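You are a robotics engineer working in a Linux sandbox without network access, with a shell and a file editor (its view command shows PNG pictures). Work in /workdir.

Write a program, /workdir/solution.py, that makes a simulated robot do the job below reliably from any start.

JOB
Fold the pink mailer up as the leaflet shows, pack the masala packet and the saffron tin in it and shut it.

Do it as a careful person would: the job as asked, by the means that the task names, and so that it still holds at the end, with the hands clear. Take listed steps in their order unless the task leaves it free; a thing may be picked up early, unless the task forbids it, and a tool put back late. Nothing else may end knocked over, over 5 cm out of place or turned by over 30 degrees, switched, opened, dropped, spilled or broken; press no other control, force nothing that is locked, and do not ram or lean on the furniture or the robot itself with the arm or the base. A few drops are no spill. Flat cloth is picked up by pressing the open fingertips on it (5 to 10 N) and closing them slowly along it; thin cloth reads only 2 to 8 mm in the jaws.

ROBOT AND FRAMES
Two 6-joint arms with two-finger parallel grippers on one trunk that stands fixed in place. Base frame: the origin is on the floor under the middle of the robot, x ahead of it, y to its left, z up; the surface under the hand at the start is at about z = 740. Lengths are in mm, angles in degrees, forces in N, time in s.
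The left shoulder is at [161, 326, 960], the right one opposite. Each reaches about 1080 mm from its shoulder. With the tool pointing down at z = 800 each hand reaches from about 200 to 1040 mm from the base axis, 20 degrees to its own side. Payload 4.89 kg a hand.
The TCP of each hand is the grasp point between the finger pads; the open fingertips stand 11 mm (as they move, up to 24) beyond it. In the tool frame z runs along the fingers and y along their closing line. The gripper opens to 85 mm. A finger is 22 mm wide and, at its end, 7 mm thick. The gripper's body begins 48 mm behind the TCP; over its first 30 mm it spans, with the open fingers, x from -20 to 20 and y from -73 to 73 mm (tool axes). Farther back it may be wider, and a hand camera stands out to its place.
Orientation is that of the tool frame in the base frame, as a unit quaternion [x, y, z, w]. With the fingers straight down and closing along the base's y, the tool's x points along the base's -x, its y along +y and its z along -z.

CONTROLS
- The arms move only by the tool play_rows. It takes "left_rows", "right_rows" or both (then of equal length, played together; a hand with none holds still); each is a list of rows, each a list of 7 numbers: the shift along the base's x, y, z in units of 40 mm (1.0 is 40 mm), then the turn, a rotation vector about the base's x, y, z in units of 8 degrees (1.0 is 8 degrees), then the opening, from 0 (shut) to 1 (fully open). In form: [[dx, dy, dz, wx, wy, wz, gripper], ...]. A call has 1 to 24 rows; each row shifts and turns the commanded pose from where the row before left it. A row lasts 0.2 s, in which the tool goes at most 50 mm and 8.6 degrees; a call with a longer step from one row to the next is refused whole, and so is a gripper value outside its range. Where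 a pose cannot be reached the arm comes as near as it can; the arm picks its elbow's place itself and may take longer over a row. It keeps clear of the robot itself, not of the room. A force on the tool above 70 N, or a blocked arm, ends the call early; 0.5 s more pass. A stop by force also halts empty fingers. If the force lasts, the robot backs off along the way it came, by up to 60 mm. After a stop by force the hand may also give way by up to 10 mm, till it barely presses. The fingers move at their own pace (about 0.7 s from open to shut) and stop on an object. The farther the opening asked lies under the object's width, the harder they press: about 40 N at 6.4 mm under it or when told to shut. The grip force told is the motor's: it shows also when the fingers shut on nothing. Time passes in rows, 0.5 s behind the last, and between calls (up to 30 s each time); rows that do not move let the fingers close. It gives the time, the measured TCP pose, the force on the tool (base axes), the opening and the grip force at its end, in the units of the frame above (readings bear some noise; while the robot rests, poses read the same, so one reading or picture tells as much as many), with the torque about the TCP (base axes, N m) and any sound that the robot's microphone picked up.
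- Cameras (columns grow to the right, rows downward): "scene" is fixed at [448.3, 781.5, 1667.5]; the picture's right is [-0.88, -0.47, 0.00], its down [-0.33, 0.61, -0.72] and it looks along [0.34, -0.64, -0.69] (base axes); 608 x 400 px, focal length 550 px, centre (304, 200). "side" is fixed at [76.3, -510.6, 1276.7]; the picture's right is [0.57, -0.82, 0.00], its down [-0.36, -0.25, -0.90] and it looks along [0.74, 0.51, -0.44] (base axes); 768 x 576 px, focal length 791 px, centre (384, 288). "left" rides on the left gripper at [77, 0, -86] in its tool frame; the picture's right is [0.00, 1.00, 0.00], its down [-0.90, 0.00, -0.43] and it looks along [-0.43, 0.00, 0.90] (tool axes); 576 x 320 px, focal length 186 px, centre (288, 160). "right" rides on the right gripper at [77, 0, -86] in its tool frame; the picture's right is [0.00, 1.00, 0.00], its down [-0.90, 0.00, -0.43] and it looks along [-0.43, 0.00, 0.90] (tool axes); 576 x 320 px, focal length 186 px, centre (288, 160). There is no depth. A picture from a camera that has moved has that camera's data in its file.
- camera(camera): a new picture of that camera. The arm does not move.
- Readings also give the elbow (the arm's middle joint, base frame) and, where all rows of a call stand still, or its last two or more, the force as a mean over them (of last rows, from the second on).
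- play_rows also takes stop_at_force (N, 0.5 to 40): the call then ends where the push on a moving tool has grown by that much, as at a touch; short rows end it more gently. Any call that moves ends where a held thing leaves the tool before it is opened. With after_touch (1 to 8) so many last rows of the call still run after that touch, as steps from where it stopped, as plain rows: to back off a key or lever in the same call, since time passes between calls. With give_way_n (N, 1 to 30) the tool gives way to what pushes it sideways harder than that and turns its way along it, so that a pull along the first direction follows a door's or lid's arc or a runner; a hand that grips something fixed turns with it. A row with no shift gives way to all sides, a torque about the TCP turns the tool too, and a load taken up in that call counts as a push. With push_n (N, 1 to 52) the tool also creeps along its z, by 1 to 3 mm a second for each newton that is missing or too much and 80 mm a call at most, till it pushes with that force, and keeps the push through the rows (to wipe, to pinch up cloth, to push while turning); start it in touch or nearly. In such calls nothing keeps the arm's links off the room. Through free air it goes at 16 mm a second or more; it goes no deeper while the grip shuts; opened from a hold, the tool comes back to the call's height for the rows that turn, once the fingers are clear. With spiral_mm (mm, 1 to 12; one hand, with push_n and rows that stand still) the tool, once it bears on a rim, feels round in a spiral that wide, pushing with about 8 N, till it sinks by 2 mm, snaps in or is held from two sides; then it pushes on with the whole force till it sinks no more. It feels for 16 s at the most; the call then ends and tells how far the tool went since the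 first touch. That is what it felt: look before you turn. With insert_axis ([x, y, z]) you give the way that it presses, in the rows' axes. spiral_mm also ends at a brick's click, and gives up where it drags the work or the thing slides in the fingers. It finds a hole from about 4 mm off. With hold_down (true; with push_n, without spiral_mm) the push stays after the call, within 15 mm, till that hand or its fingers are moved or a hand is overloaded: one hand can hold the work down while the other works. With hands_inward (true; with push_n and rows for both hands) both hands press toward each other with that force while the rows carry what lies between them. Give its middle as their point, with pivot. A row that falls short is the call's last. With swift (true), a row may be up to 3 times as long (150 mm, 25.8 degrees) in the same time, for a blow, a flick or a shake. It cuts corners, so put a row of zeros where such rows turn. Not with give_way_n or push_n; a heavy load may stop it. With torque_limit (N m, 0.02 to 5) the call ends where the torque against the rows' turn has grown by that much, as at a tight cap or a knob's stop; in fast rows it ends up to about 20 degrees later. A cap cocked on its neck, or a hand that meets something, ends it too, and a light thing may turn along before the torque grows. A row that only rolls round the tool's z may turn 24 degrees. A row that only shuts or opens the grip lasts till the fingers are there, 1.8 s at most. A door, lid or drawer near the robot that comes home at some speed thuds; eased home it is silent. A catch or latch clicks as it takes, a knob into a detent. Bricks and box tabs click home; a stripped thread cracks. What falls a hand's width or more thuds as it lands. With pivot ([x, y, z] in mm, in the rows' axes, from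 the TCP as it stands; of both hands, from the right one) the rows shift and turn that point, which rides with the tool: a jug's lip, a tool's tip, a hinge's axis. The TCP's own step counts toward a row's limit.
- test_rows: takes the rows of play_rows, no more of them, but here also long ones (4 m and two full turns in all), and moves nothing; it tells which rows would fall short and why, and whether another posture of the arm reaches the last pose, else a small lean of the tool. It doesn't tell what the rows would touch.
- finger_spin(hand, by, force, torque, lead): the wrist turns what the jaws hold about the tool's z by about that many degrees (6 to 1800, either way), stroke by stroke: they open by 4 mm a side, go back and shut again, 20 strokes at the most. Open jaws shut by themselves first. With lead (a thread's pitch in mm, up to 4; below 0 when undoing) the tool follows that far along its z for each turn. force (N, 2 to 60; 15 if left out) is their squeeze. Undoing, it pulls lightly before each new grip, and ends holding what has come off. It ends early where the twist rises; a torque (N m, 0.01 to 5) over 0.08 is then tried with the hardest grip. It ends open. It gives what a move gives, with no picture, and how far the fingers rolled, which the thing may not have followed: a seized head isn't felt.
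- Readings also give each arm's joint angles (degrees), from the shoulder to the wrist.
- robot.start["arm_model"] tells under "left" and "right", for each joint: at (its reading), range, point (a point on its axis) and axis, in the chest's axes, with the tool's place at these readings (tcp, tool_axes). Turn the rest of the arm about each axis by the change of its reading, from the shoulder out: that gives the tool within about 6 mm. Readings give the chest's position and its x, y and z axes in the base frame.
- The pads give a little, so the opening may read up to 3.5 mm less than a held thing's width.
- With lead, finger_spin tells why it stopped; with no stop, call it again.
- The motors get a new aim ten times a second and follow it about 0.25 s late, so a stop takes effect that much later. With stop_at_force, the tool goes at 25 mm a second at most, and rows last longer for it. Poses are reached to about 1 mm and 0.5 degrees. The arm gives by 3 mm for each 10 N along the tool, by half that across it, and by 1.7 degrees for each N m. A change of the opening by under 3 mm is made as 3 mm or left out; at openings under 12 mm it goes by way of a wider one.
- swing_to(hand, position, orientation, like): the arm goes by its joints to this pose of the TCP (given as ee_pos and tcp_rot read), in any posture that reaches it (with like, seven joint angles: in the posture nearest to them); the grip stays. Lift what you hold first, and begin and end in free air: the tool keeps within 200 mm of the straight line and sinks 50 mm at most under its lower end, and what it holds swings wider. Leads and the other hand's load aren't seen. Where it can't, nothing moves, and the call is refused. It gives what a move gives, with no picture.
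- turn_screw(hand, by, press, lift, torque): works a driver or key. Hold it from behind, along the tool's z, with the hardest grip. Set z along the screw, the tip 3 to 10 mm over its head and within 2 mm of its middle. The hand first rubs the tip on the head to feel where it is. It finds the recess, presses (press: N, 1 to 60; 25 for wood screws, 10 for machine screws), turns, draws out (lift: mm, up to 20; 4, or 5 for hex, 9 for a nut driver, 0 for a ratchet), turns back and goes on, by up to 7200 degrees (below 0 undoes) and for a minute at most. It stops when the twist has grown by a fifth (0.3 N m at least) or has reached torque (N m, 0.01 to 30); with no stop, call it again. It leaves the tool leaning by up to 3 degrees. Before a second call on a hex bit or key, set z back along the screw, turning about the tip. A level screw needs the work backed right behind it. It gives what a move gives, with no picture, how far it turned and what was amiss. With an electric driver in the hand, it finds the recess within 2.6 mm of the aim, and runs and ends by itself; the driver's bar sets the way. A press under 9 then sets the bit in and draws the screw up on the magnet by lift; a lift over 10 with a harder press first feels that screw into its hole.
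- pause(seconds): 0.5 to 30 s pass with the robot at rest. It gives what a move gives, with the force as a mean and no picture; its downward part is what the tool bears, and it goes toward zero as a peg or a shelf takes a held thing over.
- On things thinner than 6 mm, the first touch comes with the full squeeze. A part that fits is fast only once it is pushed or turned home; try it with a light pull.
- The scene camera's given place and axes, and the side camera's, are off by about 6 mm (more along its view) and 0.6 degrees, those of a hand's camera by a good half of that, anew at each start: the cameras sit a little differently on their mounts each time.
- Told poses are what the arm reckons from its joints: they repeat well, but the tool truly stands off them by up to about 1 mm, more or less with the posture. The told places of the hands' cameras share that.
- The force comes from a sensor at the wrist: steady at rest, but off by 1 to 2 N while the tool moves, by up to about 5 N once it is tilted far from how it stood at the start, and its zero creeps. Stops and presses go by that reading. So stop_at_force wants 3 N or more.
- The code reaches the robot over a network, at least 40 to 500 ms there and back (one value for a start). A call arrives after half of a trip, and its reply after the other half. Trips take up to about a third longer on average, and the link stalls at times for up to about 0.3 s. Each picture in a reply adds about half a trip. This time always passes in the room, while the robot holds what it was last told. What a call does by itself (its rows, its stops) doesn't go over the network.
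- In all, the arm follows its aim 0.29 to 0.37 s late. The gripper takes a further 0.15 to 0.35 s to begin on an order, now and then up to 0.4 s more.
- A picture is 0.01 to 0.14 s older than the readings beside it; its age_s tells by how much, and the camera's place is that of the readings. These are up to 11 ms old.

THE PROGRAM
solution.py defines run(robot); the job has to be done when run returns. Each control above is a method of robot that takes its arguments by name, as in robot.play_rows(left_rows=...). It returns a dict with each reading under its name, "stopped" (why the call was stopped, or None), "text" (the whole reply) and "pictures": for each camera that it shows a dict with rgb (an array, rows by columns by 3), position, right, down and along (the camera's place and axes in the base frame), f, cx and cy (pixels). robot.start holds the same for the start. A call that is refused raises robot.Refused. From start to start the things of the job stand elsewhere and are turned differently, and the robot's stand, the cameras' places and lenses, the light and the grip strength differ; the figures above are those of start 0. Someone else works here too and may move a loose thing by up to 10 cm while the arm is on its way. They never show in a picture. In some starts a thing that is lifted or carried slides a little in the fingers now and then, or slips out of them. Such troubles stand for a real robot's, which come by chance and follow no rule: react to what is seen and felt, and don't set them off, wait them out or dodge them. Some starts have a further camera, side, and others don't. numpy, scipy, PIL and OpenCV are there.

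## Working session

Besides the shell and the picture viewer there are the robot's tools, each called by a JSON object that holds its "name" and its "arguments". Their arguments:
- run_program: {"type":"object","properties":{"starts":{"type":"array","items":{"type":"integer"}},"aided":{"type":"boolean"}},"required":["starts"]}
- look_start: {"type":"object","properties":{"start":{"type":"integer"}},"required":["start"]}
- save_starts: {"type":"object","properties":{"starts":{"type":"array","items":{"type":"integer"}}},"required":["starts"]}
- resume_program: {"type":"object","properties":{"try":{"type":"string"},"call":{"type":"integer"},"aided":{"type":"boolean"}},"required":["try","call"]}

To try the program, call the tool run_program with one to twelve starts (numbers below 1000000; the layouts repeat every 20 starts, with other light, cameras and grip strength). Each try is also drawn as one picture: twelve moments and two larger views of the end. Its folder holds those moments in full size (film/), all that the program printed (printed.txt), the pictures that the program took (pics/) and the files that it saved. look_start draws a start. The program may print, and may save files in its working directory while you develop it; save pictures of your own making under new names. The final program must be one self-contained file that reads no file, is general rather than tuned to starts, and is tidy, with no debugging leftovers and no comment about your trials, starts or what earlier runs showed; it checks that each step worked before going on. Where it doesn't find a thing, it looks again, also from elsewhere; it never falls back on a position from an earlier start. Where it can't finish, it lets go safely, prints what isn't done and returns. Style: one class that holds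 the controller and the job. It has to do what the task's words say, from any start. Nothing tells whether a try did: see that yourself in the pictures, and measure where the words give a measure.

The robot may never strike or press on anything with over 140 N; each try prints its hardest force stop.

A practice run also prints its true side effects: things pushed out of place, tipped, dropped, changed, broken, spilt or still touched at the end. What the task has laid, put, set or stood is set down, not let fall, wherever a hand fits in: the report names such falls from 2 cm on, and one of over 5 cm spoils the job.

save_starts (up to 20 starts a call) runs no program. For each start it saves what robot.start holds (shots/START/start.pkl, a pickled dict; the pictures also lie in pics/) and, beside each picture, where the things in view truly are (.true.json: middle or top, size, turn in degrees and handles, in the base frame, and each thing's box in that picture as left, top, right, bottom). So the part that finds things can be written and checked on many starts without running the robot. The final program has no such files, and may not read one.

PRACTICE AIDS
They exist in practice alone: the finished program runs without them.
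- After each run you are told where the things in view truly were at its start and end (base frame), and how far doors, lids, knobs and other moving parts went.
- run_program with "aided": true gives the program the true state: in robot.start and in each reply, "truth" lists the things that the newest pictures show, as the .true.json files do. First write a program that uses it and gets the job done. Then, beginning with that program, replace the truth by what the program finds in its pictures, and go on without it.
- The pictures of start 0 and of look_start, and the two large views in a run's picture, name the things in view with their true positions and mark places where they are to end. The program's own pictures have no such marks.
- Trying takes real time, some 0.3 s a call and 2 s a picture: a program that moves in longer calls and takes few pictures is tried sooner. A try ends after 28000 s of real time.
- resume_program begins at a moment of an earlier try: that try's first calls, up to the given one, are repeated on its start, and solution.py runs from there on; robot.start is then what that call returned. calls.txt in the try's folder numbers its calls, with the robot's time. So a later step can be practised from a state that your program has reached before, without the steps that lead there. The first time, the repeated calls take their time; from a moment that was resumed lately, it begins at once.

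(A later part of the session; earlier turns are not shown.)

```bash
cd /workdir && ls && wc -l job.py dbg.py
```

```text
__pycache__
c1.py
c2.py
c3.py
c4.py
c5.py
c6.py
cal.py
cal2.py
cal3.py
cal4.py
cal5.py
ck
dbg.py
dbg_old.py
dev.py
dry
flt.py
ghost.py
ik1.py
job.py
job_old.py
kchk.py
kin.py
lg.py
lsim.py
mock.py
pics
resume.cfg
runs
seq.py
sheet.py
shots
sol_resume.py
solution.py
start0
t1.py
t2.py
t3.py
t4.py
t5.py
util.py
v
vdev.py
vis.py
vv.py
 1042 job.py
   91 dbg.py
 1133 total
```

```bash
cd /workdir && sed -n 1,520p job.py
```

```text
"""Fold the pink mailer, pack the masala packet and the saffron tin in it, and shut it.

Mailer points are (u, v, z): u along the box to the robot's right, v toward the lid, z above the table.
The blank is laid with its front wall and the front of its side flaps over the table's edge, where a finger gets under them.
"""
import re

import cv2
import numpy as np
from numpy.linalg import norm
from scipy.spatial.transform import Rotation as Rot

HAND = {-1: "left", 1: "right"}
HANDS = tuple(HAND.values())
PACKET, TIN = "masala packet", "saffron tin"
TABLE = 740.0
CARD = 3.0
DOWN, FRONT = (0, 0, -1), (0, -1, 0)
MIDDLE = np.array([0.0, 70.0, 0.0])
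TRUNK_ROOM = 642.0
OVERSHOOT = 1.3
WRIST_REACH = 885.0
MOUNT_ERROR = {"left": (3, 3, 4, 0.3, 0.3, 0.3), "right": (3, 3, 4, 0.3, 0.3, 0.3),
               "scene": (5, 5, 8, 0.5, 0.5, 0.5), "side": (5, 5, 8, 0.5, 0.5, 0.5)}
DRAG_SPOTS = {"front": [(50, -86)], "wall": [(191, -30), (191, 30)],
              "back": [(15, -25), (15, 25), (120, -30), (120, 30), (50, 86), (45, 145), (45, 195), (40, 252), (102, 178)]}


class Stuck(Exception):
    """A move ended early, or the fingers did not feel what they should."""


class Unfinished(Exception):
    """A step did not work in any of its tries."""


def sin(a):
    return np.sin(np.radians(a))


def cos(a):
    return np.cos(np.radians(a))


def unit(v):
    return np.asarray(v, float) / norm(v)


def about_z(a):
    return Rot.from_euler("z", a, degrees=True)


def turn_matrix(axis, angle):
    return cv2.Rodrigues(np.multiply(axis, np.radians(angle), dtype=float))[0]


def wrap(a, period=360):
    return (a + period / 2) % period - period / 2


def ramp(x, low, high):
    return np.clip((x - low) / (high - low), 0, 1)


def reach(opening):
    """How far the fingertips stand beyond the TCP."""
    return np.sqrt(57.5 ** 2 - (opening / 2 - 5.7) ** 2) - 33.0


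def tool_pose(point, along=DOWN, camera=(-1, 0, 0), opening=0.0, toward=None, finger=None):
    """(TCP, rotation, opening) with the fingertips at a point: their middle, or one finger's, or the corner that lies toward a direction."""
    z = unit(along)
    x = unit(camera - z * np.dot(camera, z))
    axes = np.column_stack([x, np.cross(z, x), z])
    tip, half = np.array([0.0, 0.0, reach(opening)]), 7.5
    if finger is not None:
        tip[1], half = np.sign(axes[:, 1] @ finger) * (opening / 2 + 3.75), 3.75
    if toward is not None:
        tip[:2] += np.clip(8 * unit(toward) @ axes[:, :2], -1, 1) * (11, half)
    return point - axes @ tip, Rot.from_matrix(axes), opening


def over(pose, height):
    return pose[0] + (0, 0, height), pose[1], pose[2]


def pressing(pose, force):
    """The pose to aim at, so that the yielding arm presses down at this one."""
    z = pose[1].apply((0, 0, 1))
    return pose[0] + force * (np.array([0, 0, -0.42]) - 0.15 * z * z[2]), pose[1], pose[2]


# ---- shapes

def die_cut():
    """The blank's panels: name -> (parent, a point of the crease, its axis, outline)."""
    def mirrored(half):
        return half + [(-u, v) for u, v in half[::-1]]

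    def strip(near, far, near_half, far_half):
        return [(near, -near_half), (far, -far_half), (far, far_half), (near, near_half)]

    panels = {"base": (None, (0, 0), (1, 0), mirrored([(88, -54), (88, 54)])),
              "front": ("base", (0, -54), (-1, 0), mirrored([(85, -118), (85, -54)])),
              "back": ("base", (0, 54), (1, 0), mirrored([(85, 54), (85, 119)])),
              "lid": ("back", (0, 119), (1, 0), mirrored([(77, 119), (77, 223.6)])),
              "tuck": ("lid", (0, 223.6), (1, 0), mirrored([(72.5, 223.6), (72.5, 262.5), (66.3, 275.3), (53, 281.5)]))}
    ear = [(85, 56.5), (134.3, 56.5), (134.3, 100.5), (108, 115.5), (85, 116.5)]
    wing = [(77, 121), (90, 123.4), (104, 131.5), (119.5, 147.3), (132.5, 167), (132.5, 196.5), (77, 217.3)]
    for side, hand in HAND.items():
        for name, parent, outline in (("front ear", "front", [(u, -v) for u, v in ear]), ("back ear", "back", ear),
                                      ("wall", "base", strip(88, 153.2, 55.5, 55.5)),
                                      ("rim", hand + " wall", strip(153.2, 160.1, 51, 51)),
                                      ("lining", hand + " rim", strip(160.1, 223.6, 51, 48.5)), ("wing", "lid", wing)):
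            panels[f"{hand} {name}"] = parent, (side * outline[0][0], 0), (0, -side), [(side * u, v) for u, v in outline]
    return panels


PANELS = die_cut()
FLAT = dict.fromkeys(list(PANELS)[1:], 0.0)


def mailer_shape(state):
    """Each panel's outline in the middle of the card, with its normal. A tipped blank rests on its back wall and lid."""
    level = turn_matrix((0, 0, 1), state["yaw"])
    tipped = level @ turn_matrix((-1, 0, 0), state["back"] * state["tipped"])
    frames, parts = {None: (tipped, (state["x"], state["y"], TABLE + CARD / 2) + (level - tipped)[:, 1] * 54)}, []
    for name, (parent, point, axis, outline) in PANELS.items():
        R, t = frames[parent]
        fold = R @ turn_matrix((*axis, 0), state.get(name, 0.0))
        frames[name] = fold, t + (R - fold)[:, :2] @ point
        parts.append((outline @ fold[:, :2].T + frames[name][1], fold[:, 2]))
    return parts


def item_shape(outline):
    """An upright prism. Its halo makes up for colours that spread or shrink in a picture."""
    prism = np.array([(u, v, z) for u, v in outline for z in (-9.5, 9.5)])
    outward = prism / np.abs(prism).max(0) * (1, 1, 0.5)
    return lambda s: [((prism + s["halo"] * outward) @ turn_matrix((0, 0, 1), s["yaw"]).T + (s["x"], s["y"], s["z"] + 9.5), np.zeros(3))]


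SHAPES = {"mailer": mailer_shape, PACKET: item_shape([(u, v) for u in (-44, 44) for v in (-25, 25)]),
          TIN: item_shape([(25 * cos(a), 25 * sin(a)) for a in range(0, 360, 15)])}


# ---- vision

def filled(mask):
    """The convex hulls of a mask's patches."""
    hulls = np.zeros(mask.shape, np.uint8)
    closed = cv2.morphologyEx(mask.astype(np.uint8), cv2.MORPH_CLOSE, np.ones((3, 3)))
    for contour in cv2.findContours(closed, cv2.RETR_EXTERNAL, cv2.CHAIN_APPROX_SIMPLE)[0]:
        cv2.fillConvexPoly(hulls, cv2.convexHull(contour), 1)
    return hulls.astype(np.float32)


def segment(rgb):
    """For each thing: where it shows, and where the picture can tell. Colours are judged against the table's wood."""
    log = np.log(cv2.GaussianBlur(rgb.astype(np.float32), (0, 0), 0.6) + 6)
    tone = np.dstack([log[..., 0] - log[..., 1], log[..., 2] - log[..., 1], log[..., 0]])
    wooden = ((tone > (0.03, -0.7, 4.2)) & (tone < (0.45, -0.27, 9))).all(2)
    wood = np.median(tone[wooden], axis=0) if wooden.mean() > 0.02 else (0.17, -0.38, 5.1)
    red, blue, light = np.moveaxis(tone - wood, 2, 0).astype(np.float32)
    rosy, grey = (0.867 * red + 0.5 * blue) / 0.3, (0.867 * blue - 0.5 * red) / 0.38
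    lit = ramp(light, -1.2, -0.9)
    tin = cv2.dilate(filled((rosy > 0.7) & (grey > 1.25)), np.ones((3, 3)))
    packet = filled(((rosy > 0.9) & (grey < -0.6)) | (blue < -0.3))
    rest = 1 - cv2.dilate(np.maximum(tin, packet), np.ones((3, 3)))
    pink = ramp(rosy, 0.2, 0.9) * ramp(grey, -0.4, -0.1) * ramp(light, -1.4, -1.1) * rest
    backdrop = ramp(rosy, 0.9, 0.2) * ramp(grey, 0.85, 0.7) * lit * rest
    plain = ramp(rosy, 0.5, 0.3) * lit * rest
    known = np.maximum(1 - rest, np.maximum(pink, backdrop))
    return {"mailer": (pink, pink + backdrop), PACKET: (packet, known), TIN: (tin, known),
            "table": (ramp(grey, 0.45, 0.1) * plain, plain)}


def make_view(camera, picture, reply):
    """A picture ready for fitting. The finger pads take on the colours round them, so nothing is known where they show."""
    view = {"camera": camera, "position": np.array(picture["position"], float), "f": picture["f"],
            "axes": np.array([picture[k] for k in ("right", "down", "along")], float).T, "centre": np.array([picture["cx"], picture["cy"]])}
    clear = np.ones(picture["rgb"].shape[:2], np.float32)
    for hand in HANDS:
        opening = reply[hand + "_gripper_width"]
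        for side in (-1, 1):
            pad = [(x, side * (opening / 2 + y), reach(opening) + z) for x in (-14, 14) for y in (-3, 12) for z in (-50, 3)]
            pad = Rot.from_quat(reply[hand + "_tcp_rot"]).apply(pad) + reply[hand + "_ee_pos"]
            if ((pad - view["position"]) @ view["axes"][:, 2]).min() > 15:
                cv2.fillConvexPoly(clear, cv2.convexHull(project(view, np.zeros(6), pad).astype(np.int32)), 0)
    view["seen"] = {thing: (shown * clear, known * clear) for thing, (shown, known) in segment(picture["rgb"]).items()}
    return view


def project(view, mount, points):
    """Pixels of base points, for a camera that is shifted and turned on its mount by so much."""
    p = ((points - view["position"]) @ view["axes"] - mount[:3]) @ cv2.Rodrigues(np.radians(mount[3:]))[0]
    return view["centre"] + view["f"] * p[..., :2] / np.maximum(p[..., 2:], 15)


def plan_view(thing, views, mounts, height, xs, ys):
    """On a level plane: how many views show a thing there, and how many can tell."""
    plane = np.dstack([*np.meshgrid(xs, ys, indexing="ij"), np.full((len(xs), len(ys)), height)])
    total = np.zeros((2, len(xs), len(ys)), np.float32)
    for view in views:
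        pixels = (project(view, mounts[view["camera"]], plane) - 0.5).astype(np.float32)
        total += [cv2.remap(m, pixels, None, cv2.INTER_LINEAR) for m in view["seen"][thing]]
    return total


def windows(thing, views, mounts, state, grain, margin):
    """The parts of the views round a thing, with pixels of about that grain."""
    points, found = np.vstack([p for p, _ in SHAPES[thing](state)]), []
    for view in views:
        per_mm = view["f"] / norm(points.mean(0) - view["position"])
        pixels, size = project(view, mounts[view["camera"]], points), view["seen"][thing][0].shape[::-1]
        low = np.clip(pixels.min(0) - margin * per_mm, 0, size).astype(int)
        high = np.clip(pixels.max(0) + margin * per_mm, 0, size).astype(int)
        cells = ((high - low) / max(1.0, grain * per_mm)).astype(int)
        if cells.min() > 3:
            shown, known = (cv2.resize(m[low[1]:high[1], low[0]:high[0]], tuple(cells), interpolation=cv2.INTER_AREA)
                            for m in view["seen"][thing])
            found.append({**view, "low": low, "zoom": cells / (high - low), "shown": shown, "known": known})
    return found


def corners(window, mount, parts):
    """Where the corners of the parts' near faces lie in a window."""
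    faces = np.vstack([p + n * CARD / 2 * np.sign((window["position"] - p[0]) @ n) for p, n in parts])
    return (project(window, mount, faces) - window["low"]) * window["zoom"] - 0.5


def silhouette(window, pixels, parts):
    """The parts drawn into a window, and the pairs of corners that bound each of them."""
    rows, columns = window["shown"].shape
    canvas, sides, first = np.zeros((4 * rows, 4 * columns), np.uint8), [], 0
    for points, _ in parts:
        hull = first + cv2.convexHull(pixels[first:first + len(points)].astype(np.float32), returnPoints=False).ravel()
        cv2.fillConvexPoly(canvas, (pixels[hull] * 64 + 24).round().astype(np.int32), 255, shift=4)
        sides += zip(hull, np.roll(hull, -1))
        first += len(points)
    return cv2.resize(canvas, (columns, rows), interpolation=cv2.INTER_AREA) / np.float32(255), np.array(sides)


def agreement(thing, cut, mounts, state):
    """Overlap of a thing's silhouettes with what the windows show, from 0 to 1."""
    parts, both, either = SHAPES[thing](state), 0.0, 10.0
    for window in cut:
        drawn = silhouette(window, corners(window, mounts[window["camera"]], parts), parts)[0] * window["known"]
        both, either = both + np.minimum(drawn, window["shown"]).sum(), either + np.maximum(drawn, window["shown"]).sum()
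    return both / either


def outline_errors(window, pixels, moves, parts):
    """Along a silhouette: how far it sticks out of what the window shows, how each move changes that, and how sure it is."""
    drawn, sides = silhouette(window, pixels, parts)
    span = pixels[sides[:, 1]] - pixels[sides[:, 0]]
    length = norm(span, axis=1) + 1e-9
    count = np.ceil(np.minimum(length, 600) / 2).astype(int)
    side = np.repeat(np.arange(len(sides)), count)
    share = np.concatenate([(np.arange(n) + 0.5) / n for n in count])[:, None]
    points, moves = (p[..., sides[side, 0], :] * (1 - share) + p[..., sides[side, 1], :] * share for p in (pixels, moves))
    outward = (span[:, ::-1] * (1, -1) / length[:, None])[side]
    across = (points[:, None] + np.arange(-2.5, 3)[:, None] * outward[:, None]).astype(np.float32)
    drawn, shown, known = (cv2.remap(m, across, None, cv2.INTER_LINEAR) for m in (drawn, window["shown"], window["known"]))
    sure = (drawn[:, 4] < 0.2) * ramp(known[:, 1:5].mean(1), 0.4, 1.0) * (length / count)[side]
    return (drawn * known - shown).sum(1), (moves * outward).sum(2), sure


def fit(thing, views, mounts, guess, spread, grains=(8, 4, 2, 1), loose=()):
    """Fit a thing's silhouettes to the views. spread tells how far each value may be off; the loose cameras' mounts are fitted too."""
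    sigma = np.concatenate([list(spread.values()), *(MOUNT_ERROR[c] for c in loose)])
    prior = np.concatenate([[guess[name] for name in spread], np.zeros(6 * len(loose))])
    x = np.concatenate([prior[:len(spread)], *(mounts[c] for c in loose)])

    def unpack(values):
        return {**guess, **dict(zip(spread, values))}, {**mounts, **dict(zip(loose, values[len(spread):].reshape(-1, 6)))}

    for grain in grains:
        cut = windows(thing, views, unpack(x)[1], unpack(x)[0], grain, 15 + 5 * grain)
        for _ in range(8):
            trials = [(SHAPES[thing](state), cameras) for state, cameras in map(unpack, [x, *(x + 0.01 * np.eye(len(x)))])]
            H, g = np.diag(sigma ** -2.0), (x - prior) / sigma ** 2
            for window in cut:
                pixels = np.array([corners(window, cameras[window["camera"]], parts) for parts, cameras in trials])
                error, J, sure = outline_errors(window, pixels[0], (pixels[1:] - pixels[0]) / 0.01, trials[0][0])
                weighted = J * (0.2 * sure / (1 + error ** 2))
                H, g = H + weighted @ J.T, g + weighted @ error
            change = -np.linalg.solve(H, g)
            x = x + change
            if np.abs(change).max() < 0.1 * grain:
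                break
    return unpack(x)


def search_blank(views, mounts):
    """The flat blank anywhere on the table, with the share of it that was seen."""
    xs, ys = np.arange(200, 1400, 6.0), np.arange(-800, 800, 6.0)
    shown, known = plan_view("mailer", views, mounts, TABLE + CARD, xs, ys)
    votes, found = (2 * shown - known) / np.maximum(known, 1), []
    for yaw in np.arange(-180.0, 180, 5):
        stencil = np.zeros((101, 101), np.float32)
        for outline, _ in mailer_shape({"x": 0, "y": 0, "yaw": yaw, "tipped": 0, **FLAT}):
            cv2.fillConvexPoly(stencil, (outline[:, 1::-1] / 6 + 50).round().astype(np.int32), 1)
        score = cv2.matchTemplate(votes, stencil, cv2.TM_CCORR) / stencil.sum()
        i, j = np.unravel_index(score.argmax(), score.shape)
        found.append(({"x": xs[i + 50], "y": ys[j + 50], "yaw": yaw, "tipped": 0, **FLAT}, score[i, j]))
    return max(found, key=lambda f: f[1])


def search_mailer(views, mounts, expected, doubts):
    """The partly folded mailer near where it is expected, trying all angles for the creases in doubt; with its agreement."""
    cut = windows("mailer", views, mounts, expected, 6, 110)

    def best(state, options, margin):
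        score, other = max(((agreement("mailer", cut, mounts, {**state, **o}), i) for i, o in enumerate(options)))
        return {**state, **options[other]} if score > agreement("mailer", cut, mounts, state) + margin else state

    def refined(state):
        spread = {"x": 10, "y": 10, "yaw": 6, **{c: 10 if c in doubts or state[c] > 10 and c in ("front", "back") else 3 for c in FLAT}}
        return fit("mailer", views, mounts, state, spread)[0]

    def reconsidered(state):
        for crease in doubts:
            poises = (0, 1) if crease == "back" and state["front"] < 30 else (state["tipped"],)
            state = best(state, [{crease: angle, "tipped": poise} for angle in range(0, 91, 10) for poise in poises], 0.006)
        return state

    shifts = [{"x": expected["x"] + dx, "y": expected["y"] + dy} for dx in range(-100, 101, 20) for dy in range(-100, 101, 20)]
    found = [refined(reconsidered(s)) for s in (expected, refined(best(expected, shifts, 0.03)))]
    state = max(found, key=lambda s: agreement("mailer", cut, mounts, s))
    return state, agreement("mailer", windows("mailer", views, mounts, state, 3, 15), mounts, state)


def search_item(name, views, mounts, floor=TABLE):
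    """An item lying on that floor, or None."""
    xs, ys = np.arange(400, 1300, 4.0), np.arange(-800, 800, 4.0)
    shown, known = plan_view(name, views, mounts, floor + 12, xs, ys)
    score = cv2.blur(shown / (known + 0.3), (9, 9))
    i, j = np.unravel_index(score.argmax(), score.shape)
    guess = {"x": xs[i], "y": ys[j], "z": floor, "yaw": 0.0, "halo": 0.0}
    cut = windows(name, views, mounts, guess, 2, 40)
    guess = max(({**guess, "yaw": yaw} for yaw in range(0, 180, 15)), key=lambda s: agreement(name, cut, mounts, s))
    state = fit(name, views, mounts, guess, {"x": 10, "y": 10, "yaw": 20, "halo": 1.5}, (4, 2, 1))[0]
    return state if score[i, j] > 0.3 and agreement(name, cut, mounts, state) > 0.4 else None


def table_edge(views, mounts):
    """The x at which the table top begins."""
    xs = np.arange(400, 900, 1.0)
    shown, known = plan_view("table", views, mounts, TABLE, xs, np.arange(-400, 400, 4.0)).sum(2)
    rise = np.convolve(shown / (known + 1), np.repeat((1, -1), 30), "valid")
    return xs[rise.argmax()] + 29.5


class Job:
    def __init__(self, robot):
        self.robot, self.reply = robot, robot.start
        self.aim = {}
        for hand in HANDS:
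            self.sync(hand, min(85.0, self.opening(hand)))
        self.shoulder = {hand: np.array(robot.start["arm_model"][hand]["point"][0][:2]) for hand in HANDS}
        self.mounts = {camera: np.zeros(6) for camera in robot.start["pictures"]}
        self.fixed_cameras = [camera for camera in self.mounts if camera not in HANDS]
        self.views, self.mailer, self.edge = [], None, None
        self.clicks = 0

    # ---- motion

    def opening(self, hand):
        return self.reply[hand + "_gripper_width"]

    def tips(self, hand):
        return self.reply[hand + "_ee_pos"] + Rot.from_quat(self.reply[hand + "_tcp_rot"]).apply((0, 0, reach(self.opening(hand))))

    def sync(self, hand, opening):
        self.aim[hand] = np.array(self.reply[hand + "_ee_pos"], float), Rot.from_quat(self.reply[hand + "_tcp_rot"]), opening

    def subdivide(self, goals, step):
        """Both hands' poses, row by row, on the way through these goals."""
        path, last = [], self.aim
        for goal in goals:
            goal = {**last, **goal}
            legs = {h: (goal[h][0] - last[h][0], (goal[h][1] * last[h][1].inv()).as_rotvec()) for h in HANDS}
            n = int(np.ceil(max(max(norm(d) / step, np.degrees(norm(w)) / 8, 0.01) for d, w in legs.values())))
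            path += [{h: (last[h][0] + d * k / n, Rot.from_rotvec(w * k / n) * last[h][1], goal[h][2]) for h, (d, w) in legs.items()}
                     for k in range(1, n + 1)]
            last = goal
        return path

    def move(self, ways, step=45.0, rest=0, carrying=False, **options):
        """Move the hands together through their poses. False if an awaited touch or a lost load ended the move."""
        ways = {h: w if isinstance(w, list) else [w] for h, w in ways.items()}
        goals = [{h: w[min(i, len(w) - 1)] for h, w in ways.items()} for i in range(max(map(len, ways.values())))]
        path, hands = self.subdivide(goals + goals[-1:] * rest, step), tuple(ways)
        while path:
            part = path[:24]
            rows = {h + "_rows": [[*((b[h][0] - a[h][0]) / 40).tolist(), *((b[h][1] * a[h][1].inv()).as_rotvec(degrees=True) / 8).tolist(),
                                   float(b[h][2] / 85)] for a, b in zip([self.aim] + part, part)] for h in hands}
            self.reply = self.robot.play_rows(**rows, **options)
            self.clicks += self.reply["text"].count("click")
            why = self.reply["stopped"] or "".join(re.findall(r".*out of reach.*", self.reply["text"]))
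            if not why:
                self.aim, path = dict(part[-1]), path[24:]
                continue
            row = re.search(r"row (\d+)", why)
            path = path[min(int(row.group(1)) if row else len(part), len(part)) - 1:]
            for hand in HANDS:
                self.sync(hand, path[0][hand][2])
            if "was asked" in why or carrying and "left the tool" in why:
                return False
            if "left the tool" not in why:
                raise Stuck(why)
            path, hands = self.subdivide(path, 45.0), HANDS
        return True

    def grip(self, hand, opening, rest=2):
        self.move({hand: (*self.aim[hand][:2], opening)}, rest=rest)

    def expect_between(self, hand, low, high, what):
        if not low < self.opening(hand) < high:
            raise Stuck(f"the {hand} hand does not hold {what}")

    def world(self, point):
        return (self.mailer["x"], self.mailer["y"], TABLE) + about_z(self.mailer["yaw"]).apply(point)

    def local(self, point):
        return about_z(-self.mailer["yaw"]).apply(point - self.world((0, 0, 0)))

    def pose(self, point, along=DOWN, camera=FRONT, opening=0.0, **contact):
        """tool_pose in the mailer's axes."""
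        p, R, _ = tool_pose(np.asarray(point, float), along, camera, opening, **contact)
        return self.world(p), about_z(self.mailer["yaw"]) * R, opening

    def shifted(self, pose, by):
        return pose[0] + about_z(self.mailer["yaw"]).apply(by), pose[1], pose[2]

    def pin(self, u, v, lean=0.0, pitch=0.0):
        """Shut fingertips on the card at (u, v), the hand leaning outward and toward the robot."""
        return self.pose((u, v, CARD), (-np.sign(u) * sin(lean), cos(lean) * sin(pitch), -cos(lean) * cos(pitch)), toward=DOWN)

    def hold(self, hand, spot, force=20.0, height=25):
        self.move({hand: over(spot, height)})
        self.move({hand: [over(spot, 3), pressing(spot, force)]}, step=10, rest=1)
        self.confirm()

    def lift(self, hand, height):
        self.move({hand: [over(self.aim[hand], 14), over(self.aim[hand], height)]})

    def vantage(self, hand, away=0.0):
        out = 1 if hand == "left" else -1
        heading = np.array([cos(30 + away / 4), -out * sin(30 + away / 4), 0])
        return tool_pose(np.array([self.edge - 50 + away, out * (160 + away), TABLE + 210 + away / 2]), sin(35) * heading + (0, 0, -cos(35)), -heading)

    def back_off(self):
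        """Let go of the card and lift both hands clear of it."""
        self.move({h: (*self.aim[h][:2], min(85.0, self.opening(h) + 14) if self.opening(h) > 1.5 else 0.0) for h in HANDS}, rest=2)
        self.move({h: (p - R.apply((0, 0, 70)), R, opening) for h, (p, R, opening) in self.aim.items()}, step=20)
        self.move({h: over(self.aim[h], max(0.0, TABLE + 200 - self.tips(h)[2])) for h in HANDS}, step=20)

    # ---- looking

    def snap(self, cameras):
        self.views = [make_view(camera, self.robot.camera(camera=camera)["pictures"][camera], self.reply) for camera in cameras]
        return self.views

    def survey(self):
        """Find the blank and the table's edge. Seen with the wrists turned three ways, the blank also calibrates the cameras."""
        views = [make_view(camera, picture, self.robot.start) for camera, picture in self.robot.start["pictures"].items()]
        blank, share = search_blank(views, self.mounts)
        spots = [(blank["x"], blank["y"])] if share > 0.5 else []
        for x, y in spots + [(760, 0), (740, 180), (740, -180)]:
            overhead = []
            for outward, height in ((1, 250), (0, 250), (-1, 120)):
                self.move({hand: tool_pose(np.array([np.clip(x, 720, 770), np.clip(y, -120, 120) - 160 * side, TABLE + height]),
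                                           camera=(abs(outward) - 1, -side * outward, 0)) for side, hand in HAND.items()}, rest=2)
                overhead += self.snap(HANDS)
            blank, share = search_blank(views + overhead, self.mounts)
            if share > 0.6:
                self.edge = table_edge(overhead[:2], self.mounts)
                self.move({hand: self.vantage(hand) for hand in HANDS}, rest=2)
                self.views = overhead + self.snap(self.mounts)
                self.mailer, self.mounts = fit("mailer", self.views, self.mounts, blank, {"x": 20, "y": 20, "yaw": 8}, loose=tuple(self.mounts))
                self.edge = table_edge(overhead[:2], self.mounts)
                return True
        return False

    def look(self, expected=None, hands=HANDS):
        """Stand back and measure the mailer's place and creases, given the angles that the last step should have left."""
        expected = expected or {}
        for away in (0, 60, 120):
            self.move({hand: self.vantage(hand, away) for hand in hands}, rest=2)
            views = self.snap([*hands, *self.fixed_cameras])
            guess = {**self.mailer, **expected}
            if max(guess[crease] for crease in FLAT) < 8:
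                state = fit("mailer", views, self.mounts, search_blank(views, self.mounts)[0], {"x": 20, "y": 20, "yaw": 8})[0]
                score = agreement("mailer", windows("mailer", views, self.mounts, state, 3, 15), self.mounts, state)
            else:
                state, score = search_mailer(views, self.mounts, guess, [c for c in expected if c in FLAT])
            if score > 0.75:
                self.mailer = state
                return
        raise Unfinished("the mailer is not to be seen")

    def relocate(self, cameras):
        """The mailer's place in new pictures from where the hands are, and whether it has been moved."""
        views = self.snap(cameras)
        state = fit("mailer", views, self.mounts, self.mailer, {"x": 30, "y": 30, "yaw": 10}, (8, 4, 2))[0]
        cut = windows("mailer", views, self.mounts, self.mailer, 4, 30)
        before, after = (agreement("mailer", cut, self.mounts, s) for s in (self.mailer, state))
        shift = np.hypot(state["x"] - self.mailer["x"], state["y"] - self.mailer["y"]) + 2 * abs(state["yaw"] - self.mailer["yaw"])
        return state, before, after, shift

    def confirm(self):
        """A look from where the hands are, for the mailer may have been moved since the last one."""
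        state, before, after, shift = self.relocate(self.mounts)
        if before < 0.6 or shift > 9 and after > before + 0.03:
            raise Stuck("the mailer has been moved")

    def approach(self, ways):
        self.move(ways, rest=2)
```

```bash
cd /workdir && sed -n 520,790p job.py
```

```text
        self.move(ways, rest=2)
        self.confirm()

    def find_item(self, name):
        """Where an item lies on the table, from the last pictures or from new ones."""
        found = search_item(name, self.views, self.mounts)
        for away in (0, 120, 200):
            if found is None:
                self.move({hand: self.vantage(hand, away) for hand in HANDS}, rest=2)
                found = search_item(name, self.snap(self.mounts), self.mounts)
        if found is None:
            raise Unfinished(f"the {name} is not to be seen")
        return found

    # ---- carrying the items

    def jaws(self, point, yaw, opening, lean=(0, 0, 0)):
        """Jaws round an item whose underside has its middle at this point; they close across the direction yaw."""
        heading = np.array([cos(yaw), sin(yaw), 0])
        return tool_pose(np.add(point, (0, 0, 6 + 25 * norm(lean))), sin(15) * heading + (0, 0, -cos(15)) + lean, -heading, opening)

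    def grasp_pose(self, name, hand, item):
        """The pose and heading in which to take an item; the hand leans out as far as its arm's reach asks."""
        point = np.array([item["x"], item["y"], item["z"]])
        outward = unit([*(point[:2] - self.shoulder[hand]), 0])
        yaw = wrap(item["yaw"], 180) if name == PACKET else np.degrees(np.arctan2(outward[1], outward[0]))
        for lean in np.arange(0, 0.7, 0.05):
            pose = self.jaws(point, yaw, 80, lean * outward)
            if norm(pose[1].apply((0, 0, -238))[:2] + pose[0][:2] - self.shoulder[hand]) < WRIST_REACH:
                break
        return pose, yaw, lean

    def pick(self, name, hand, item):
        """Take an item, aiming by a last look from just above it. Gives its heading in the jaws, or None if it was missed."""
        for _ in range(4):
            pose, yaw, _ = self.grasp_pose(name, hand, item)
            self.move({hand: over(pose, 55)}, rest=2)
            item = search_item(name, self.snap([hand]), self.mounts)
            if item is None:
                return None
            seen, heading, _ = self.grasp_pose(name, hand, item)
            if norm(seen[0] - pose[0]) < 20 and abs(heading - yaw) < 15:
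                break
        else:
            return None
        self.move({hand: over(seen, 22)})
        if not self.move({hand: seen}, step=5, stop_at_force=8):
            return None
        self.grip(hand, 43, 3)
        return heading if 45 < self.opening(hand) < 56 else None

    def carry(self, hand, way):
        """Whether the item is still in the jaws at the end of this way."""
        return self.move({hand: way}, step=25, rest=2, carrying=True) and self.opening(hand) > 45

    def set_down(self, hand, pose, opening):
        """Lower the held item until it touches, and let go of it, unless it has met something on the way."""
        self.move({hand: over(pose, -5)}, step=10, stop_at_force=4)
        if self.aim[hand][0][2] > pose[0][2] + 14 and self.opening(hand) > 45:
            return False
        self.grip(hand, opening)
        self.move({hand: over(self.aim[hand], 30)})
        return True

    def put_back(self, hand, way):
        """Take the item back along the way that it came."""
        if self.carry(hand, way[:0:-1]):
            self.set_down(hand, way[0], 70)

    def withdraw(self, hand):
        """From an item's place back to the vantage, round the outside of the mailer."""
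        self.grip(hand, max(70.0, self.aim[hand][2]))
        self.move({hand: [over(self.aim[hand], TABLE + 150 - self.tips(hand)[2]), self.vantage(hand, 90), self.vantage(hand)]})

    def free_spot(self, out, item, lane):
        """The bare place nearest to an item that lies beside the mailer's lane and in easy reach."""
        xs, ys = self.edge + np.arange(0, 400, 5.0), out * (lane + np.arange(-50, 300, 5.0))
        shown, _ = plan_view("table", self.views, self.mounts, TABLE, xs, ys)
        grid = np.dstack(np.meshgrid(xs, ys, indexing="ij"))
        bare = (shown > 0.5) | (norm(grid - (item["x"], item["y"]), axis=2) < 70)
        bare = cv2.erode(bare.astype(np.uint8), np.ones((25, 25)), borderValue=0) > 0
        usable = bare & (grid[..., 0] > self.edge + 90) & (norm(grid - self.shoulder[HAND[-out]], axis=2) < WRIST_REACH - 60)
        if not usable.any():
            raise Unfinished("there is no room beside the mailer")
        return np.array([*min(grid[usable], key=lambda p: norm(p - (item["x"], item["y"]))), TABLE])

    def make_room(self, name):
        """Set an item aside if it lies where the blank or the hands will pass, or at the end of the arm's reach."""
        item = self.find_item(name)
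        middle = self.world(MIDDLE)[1]
        out = 1 if item["y"] > middle else -1
        hand, lane = HAND[-out], 300 + max(0, out * middle)
        if out * item["y"] > lane and not self.grasp_pose(name, hand, item)[2]:
            return True
        spot = self.free_spot(out, item, lane + 15)
        self.move({hand: over(self.grasp_pose(name, hand, item)[0], 130)})
        heading = self.pick(name, hand, item)
        if heading is not None:
            turn = about_z(np.clip(heading, -30, 30) - heading)
            p, R, opening = self.aim[hand]
            goal = np.array([*(spot[:2] + turn.apply(p - self.tips(hand))[:2]), p[2]]), turn * R, opening
            taken = self.aim[hand]
            if self.carry(hand, [over(taken, 18), over(goal, 18)]) and not self.set_down(hand, goal, 70):
                self.put_back(hand, [taken, over(taken, 18), over(goal, 18)])
        self.withdraw(hand)
        self.look()
        return False

    def in_box(self, item):
        """An item's place in the mailer's axes, with its turn from lying front to back."""
        u, v, _ = self.local(np.array([item["x"], item["y"], TABLE]))
        return np.array([u, v, wrap(item["yaw"] - self.mailer["yaw"] - 90, 180)])

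    def peek(self, hand, name):
        """Where an item lies in the open box, or None."""
        self.approach({hand: [over(self.aim[hand], max(0, TABLE + 110 - self.tips(hand)[2])), self.pose((0, 10, 145), (0, sin(15), -cos(15)), opening=60)]})
        item = search_item(name, [view for view in self.views if view["camera"] == hand], self.mounts, TABLE + CARD)
        return None if item is None or (abs(self.in_box(item)[:2]) > (80, 54)).any() else self.in_box(item)

    def box_jaws(self, u, v, turn=0.0, opening=43.0):
        return self.jaws(self.world((u, v, CARD)), self.mailer["yaw"] + 90 + turn, opening, about_z(self.mailer["yaw"]).apply((u / 380, 0, 0)))

    def bring(self, name, u, v):
        """Carry an item from the table into the box. Gives the hand that has reached the box, or None."""
        item = self.find_item(name)
        side = -1 if item["y"] > self.mailer["y"] else 1
        hand = HAND[side]
        self.move({hand: [self.vantage(hand, 90), over(self.grasp_pose(name, hand, item)[0], 130)]})
        if self.pick(name, hand, item) is not None:
            beside = self.jaws(self.world((side * 220, -10, 0)), self.mailer["yaw"] + 90, 43)
            way = [self.aim[hand], over(self.aim[hand], 18), over(beside, 18), over(beside, 85), over(self.box_jaws(u, -8), 82)]
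            if self.carry(hand, way[1:]):
                state, before, after, shift = self.relocate([hand])
                held = search_item(name, self.views, self.mounts, self.tips(hand)[2] - 3) if name == PACKET else None
                slip = 0.0 if held is None else self.in_box(held)[1] + 8
                if shift < 9 and abs(slip) < 22:
                    place = self.box_jaws(u, v - slip)
                    if not self.carry(hand, [over(place, 75)]) or self.set_down(hand, place, 57):
                        return hand
                self.put_back(hand, way)
        self.withdraw(hand)
        return None

    def pack_tin(self):
        """The open jaws fit only the middle of the box: the tin is set down there and pushed on to the right."""
        hand = self.bring(TIN, 15, 20)
        tin = hand and self.peek(hand, TIN)
        if tin is not None:
            way = [(tin[0] - 44, 100), (tin[0] - 44, 14), (10, 14), (2, 14), (2, 110)]
            self.move({hand: [self.pose((u, tin[1] + 3, z), (0, sin(15), -cos(15))) for u, z in way[:1]]}, rest=2)
            self.move({hand: [self.pose((u, tin[1] + 3, z), (0, sin(15), -cos(15))) for u, z in way[1:]]}, step=15)
            tin = self.peek(hand, TIN)
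        self.look()
        return tin is not None and 36 < tin[0] < 49

    def pack_packet(self):
        hand = self.bring(PACKET, -19, 3)
        packet = hand and self.peek(hand, PACKET)
        self.look()
        return packet is not None and packet[1] - 44 - 25 * abs(sin(packet[2])) > -48

    # ---- laying the blank at the table's edge

    def stroke(self, middle, yaw):
        """Both hands' ways for a slide that brings the blank's middle and its yaw to these values, or None."""
        spots = np.array([(side * u, v, 0.0) for side, hand in HAND.items() for panel, points in DRAG_SPOTS.items() for u, v in points
                          if self.mailer.get(f"{hand} {panel}", self.mailer.get(panel, 0)) < 8])
        start = self.world(MIDDLE)
        middle, turn = start + (middle - start) * (OVERSHOOT + 3 / (1 + norm(middle - start))), OVERSHOOT * wrap(yaw - self.mailer["yaw"])
        shares = np.linspace(0, 1, int(abs(turn) / 5) + 2)
        tracks = np.array([start + k * (middle - start) + about_z(self.mailer["yaw"] + k * turn).apply(spots - MIDDLE) for k in shares])
        borne = (tracks[..., 0].min(0) > self.edge + 22) & (tracks[..., 0].max(0) < self.edge + 330)
        left, right = (borne & (norm(tracks[..., :2] - self.shoulder[hand], axis=2).max(0) < WRIST_REACH) for hand in HANDS)
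        gap = (tracks[:, :, None, 1] - tracks[:, None, :, 1]).min(0) * (left[:, None] & right[None])
        if gap.max() < 170:
            return None
        return {hand: [tool_pose(tracks[i, spot] + (0, 0, CARD), camera=about_z((k - 0.5) * turn).apply((-1, 0, 0))) for i, k in enumerate(shares)]
                for hand, spot in zip(HANDS, np.unravel_index(gap.argmax(), gap.shape))}

    def slide(self, ways):
        self.approach({h: [over(w[0], 130), over(w[0], 30)] for h, w in ways.items()})
        self.move({h: [over(w[0], 3), pressing(w[0], 12)] for h, w in ways.items()}, step=20, rest=1)
        self.move({h: [pressing(p, 12) for p in w[1:]] for h, w in ways.items()}, step=20, rest=1)
        self.move({h: [over(w[-1], 8), over(w[-1], 130)] for h, w in ways.items()})

    def place(self, slack=1.0, nearest=TRUNK_ROOM):
        """Slide the blank, stroke by stroke, until it lies square with its base just inside the table's edge, but no nearer than this x."""
        x = self.edge + np.clip(nearest - self.edge, 20, 75)
        for _ in range(12):
            turn, middle = wrap(-90 - self.mailer["yaw"]), self.world(MIDDLE)
            if abs(self.mailer["x"] - x) + 3.5 * abs(turn) < 7 * slack and abs(self.mailer["y"]) < 25 * slack:
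                return True
            centre = np.array([self.edge + 140, 0, TABLE])
            options = [(np.array([x + MIDDLE[1], 0, TABLE]), turn)] if abs(turn) < 50 else []
            options += [(centre, np.clip(turn, -most, most)) for most in (90, 70, 50, 30) if middle[0] < self.edge + 175]
            ways = next(filter(None, (self.stroke(goal, self.mailer["yaw"] + by) for goal, by in options + [(centre, 0)])), None)
            if ways is None:
                return False
            self.slide(ways)
            self.look()
        return False

    # ---- front and back wall

    def front_push(self, hinge_v, radius, angle, pitch=55.0):
        """The shut fingertips under the card that stands out toward the robot from this hinge."""
        out, normal = np.array([0, -cos(angle), sin(angle)]), np.array([0, sin(angle), cos(angle)])
        return self.pose((32, hinge_v, CARD / 2) + radius * out - CARD / 2 * normal, (0, sin(pitch), -cos(pitch)), toward=normal)

    def raise_back(self):
        """Hold the back wall down and tilt the base up against it: the crease then keeps the lid off the table."""
        self.place(1.5)
        way = [self.front_push(54, 158, a) for a in (-10, *range(0, 51, 5))]
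        wait, spot = self.shifted(way[0], (0, -30, 0)), self.pin(-30, 84, 10)
        self.approach({"left": over(spot, 80), "right": over(wait, 90)})
        self.hold("left", spot)
        self.move({"right": [wait, way[0]]})
        self.move({"right": way[1:]}, step=15)
        self.move({"right": way[-3:0:-2] + [wait, over(wait, 140)]})
        self.lift("left", 110)
        self.look({"back": 18, "tipped": 1})
        return self.mailer["back"] > 12

    def rod(self, angle, u=48):
        """The right hand's shut fingers, from the side, under the far end of the lid."""
        out, normal = np.array([0, cos(angle), sin(angle)]), np.array([0, -sin(angle), cos(angle)])
        return self.pose((u, 54, CARD / 2) + 202 * out - 10 * normal, (-cos(30), 0, -sin(30)), camera=(0, 0, 1))

    def fold_back(self):
        ready, spot = self.rod(8, u=150), self.pin(-25, -1, 0, 66)
        self.approach({"left": over(self.pin(-25, 0, 0, 40), 100), "right": over(ready, 150)})
        self.hold("left", spot, height=45)
        self.move({"right": [ready, self.rod(8)]})
        self.move({"right": [self.rod(a) for a in range(15, 141, 5)]}, step=30)
        self.move({"right": [self.rod(a) for a in range(130, 59, -10)] + [self.rod(60, u=190)]})
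        self.move({"left": [over(spot, 8), self.shifted(spot, (0, -20, 25)), self.shifted(spot, (0, -20, 80))]})
        self.look({"back": 68, "tipped": 0})
        return self.mailer["back"] > 50

    def fold_front(self):
        self.place(1.7)
        under, spot = self.front_push(-54, 50, -30), self.pin(-42, 12, 22, 10)
        wait = self.shifted(under, (0, -32, 0))
        self.approach({"left": over(spot, 110), "right": over(wait, 110)})
        self.hold("left", spot, 24)
        self.move({"right": [wait, under]})
        way = [self.front_push(-54, 48, a, np.interp(a, (60, 130), (55, 35))) for a in range(-20, 141, 10)]
        self.move({"right": way}, step=12)
        self.move({"right": way[-2:7:-2] + [over(wait, 60), over(wait, 140)]})
        self.lift("left", 110)
        self.look({"front": 66})
        return self.mailer["front"] > 50

    # ---- ears and side walls

    def hold_base(self, side, ready):
        """The other hand holds the base down, while the hand of this side waits at the ready pose."""
        spot = self.pin(-side * 28, 4, 8, 8)
        self.approach({HAND[-side]: over(spot, 90), HAND[side]: ready})
        self.hold(HAND[-side], spot, 22)

    def ear_push(self, side, end, angle):
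        up, inward = np.array([0, end * cos(68), sin(68)]), np.array([0, -end * sin(68), cos(68)])
        across = np.array([side, 0, 0])
        out, normal = across * cos(angle) + inward * sin(angle), inward * cos(angle) - across * sin(angle)
        point = (side * 85, end * 54, CARD / 2) + np.interp(angle, (0, 90), (26, 14)) * up + 39 * out - CARD / 2 * normal
        return self.pose(point, (-side * cos(35), 0, -sin(35)), toward=normal)

    def fold_ears(self, side):
        """Both ears of a side are bent far past square, so that they spring back to square."""
        hand = HAND[side]
```

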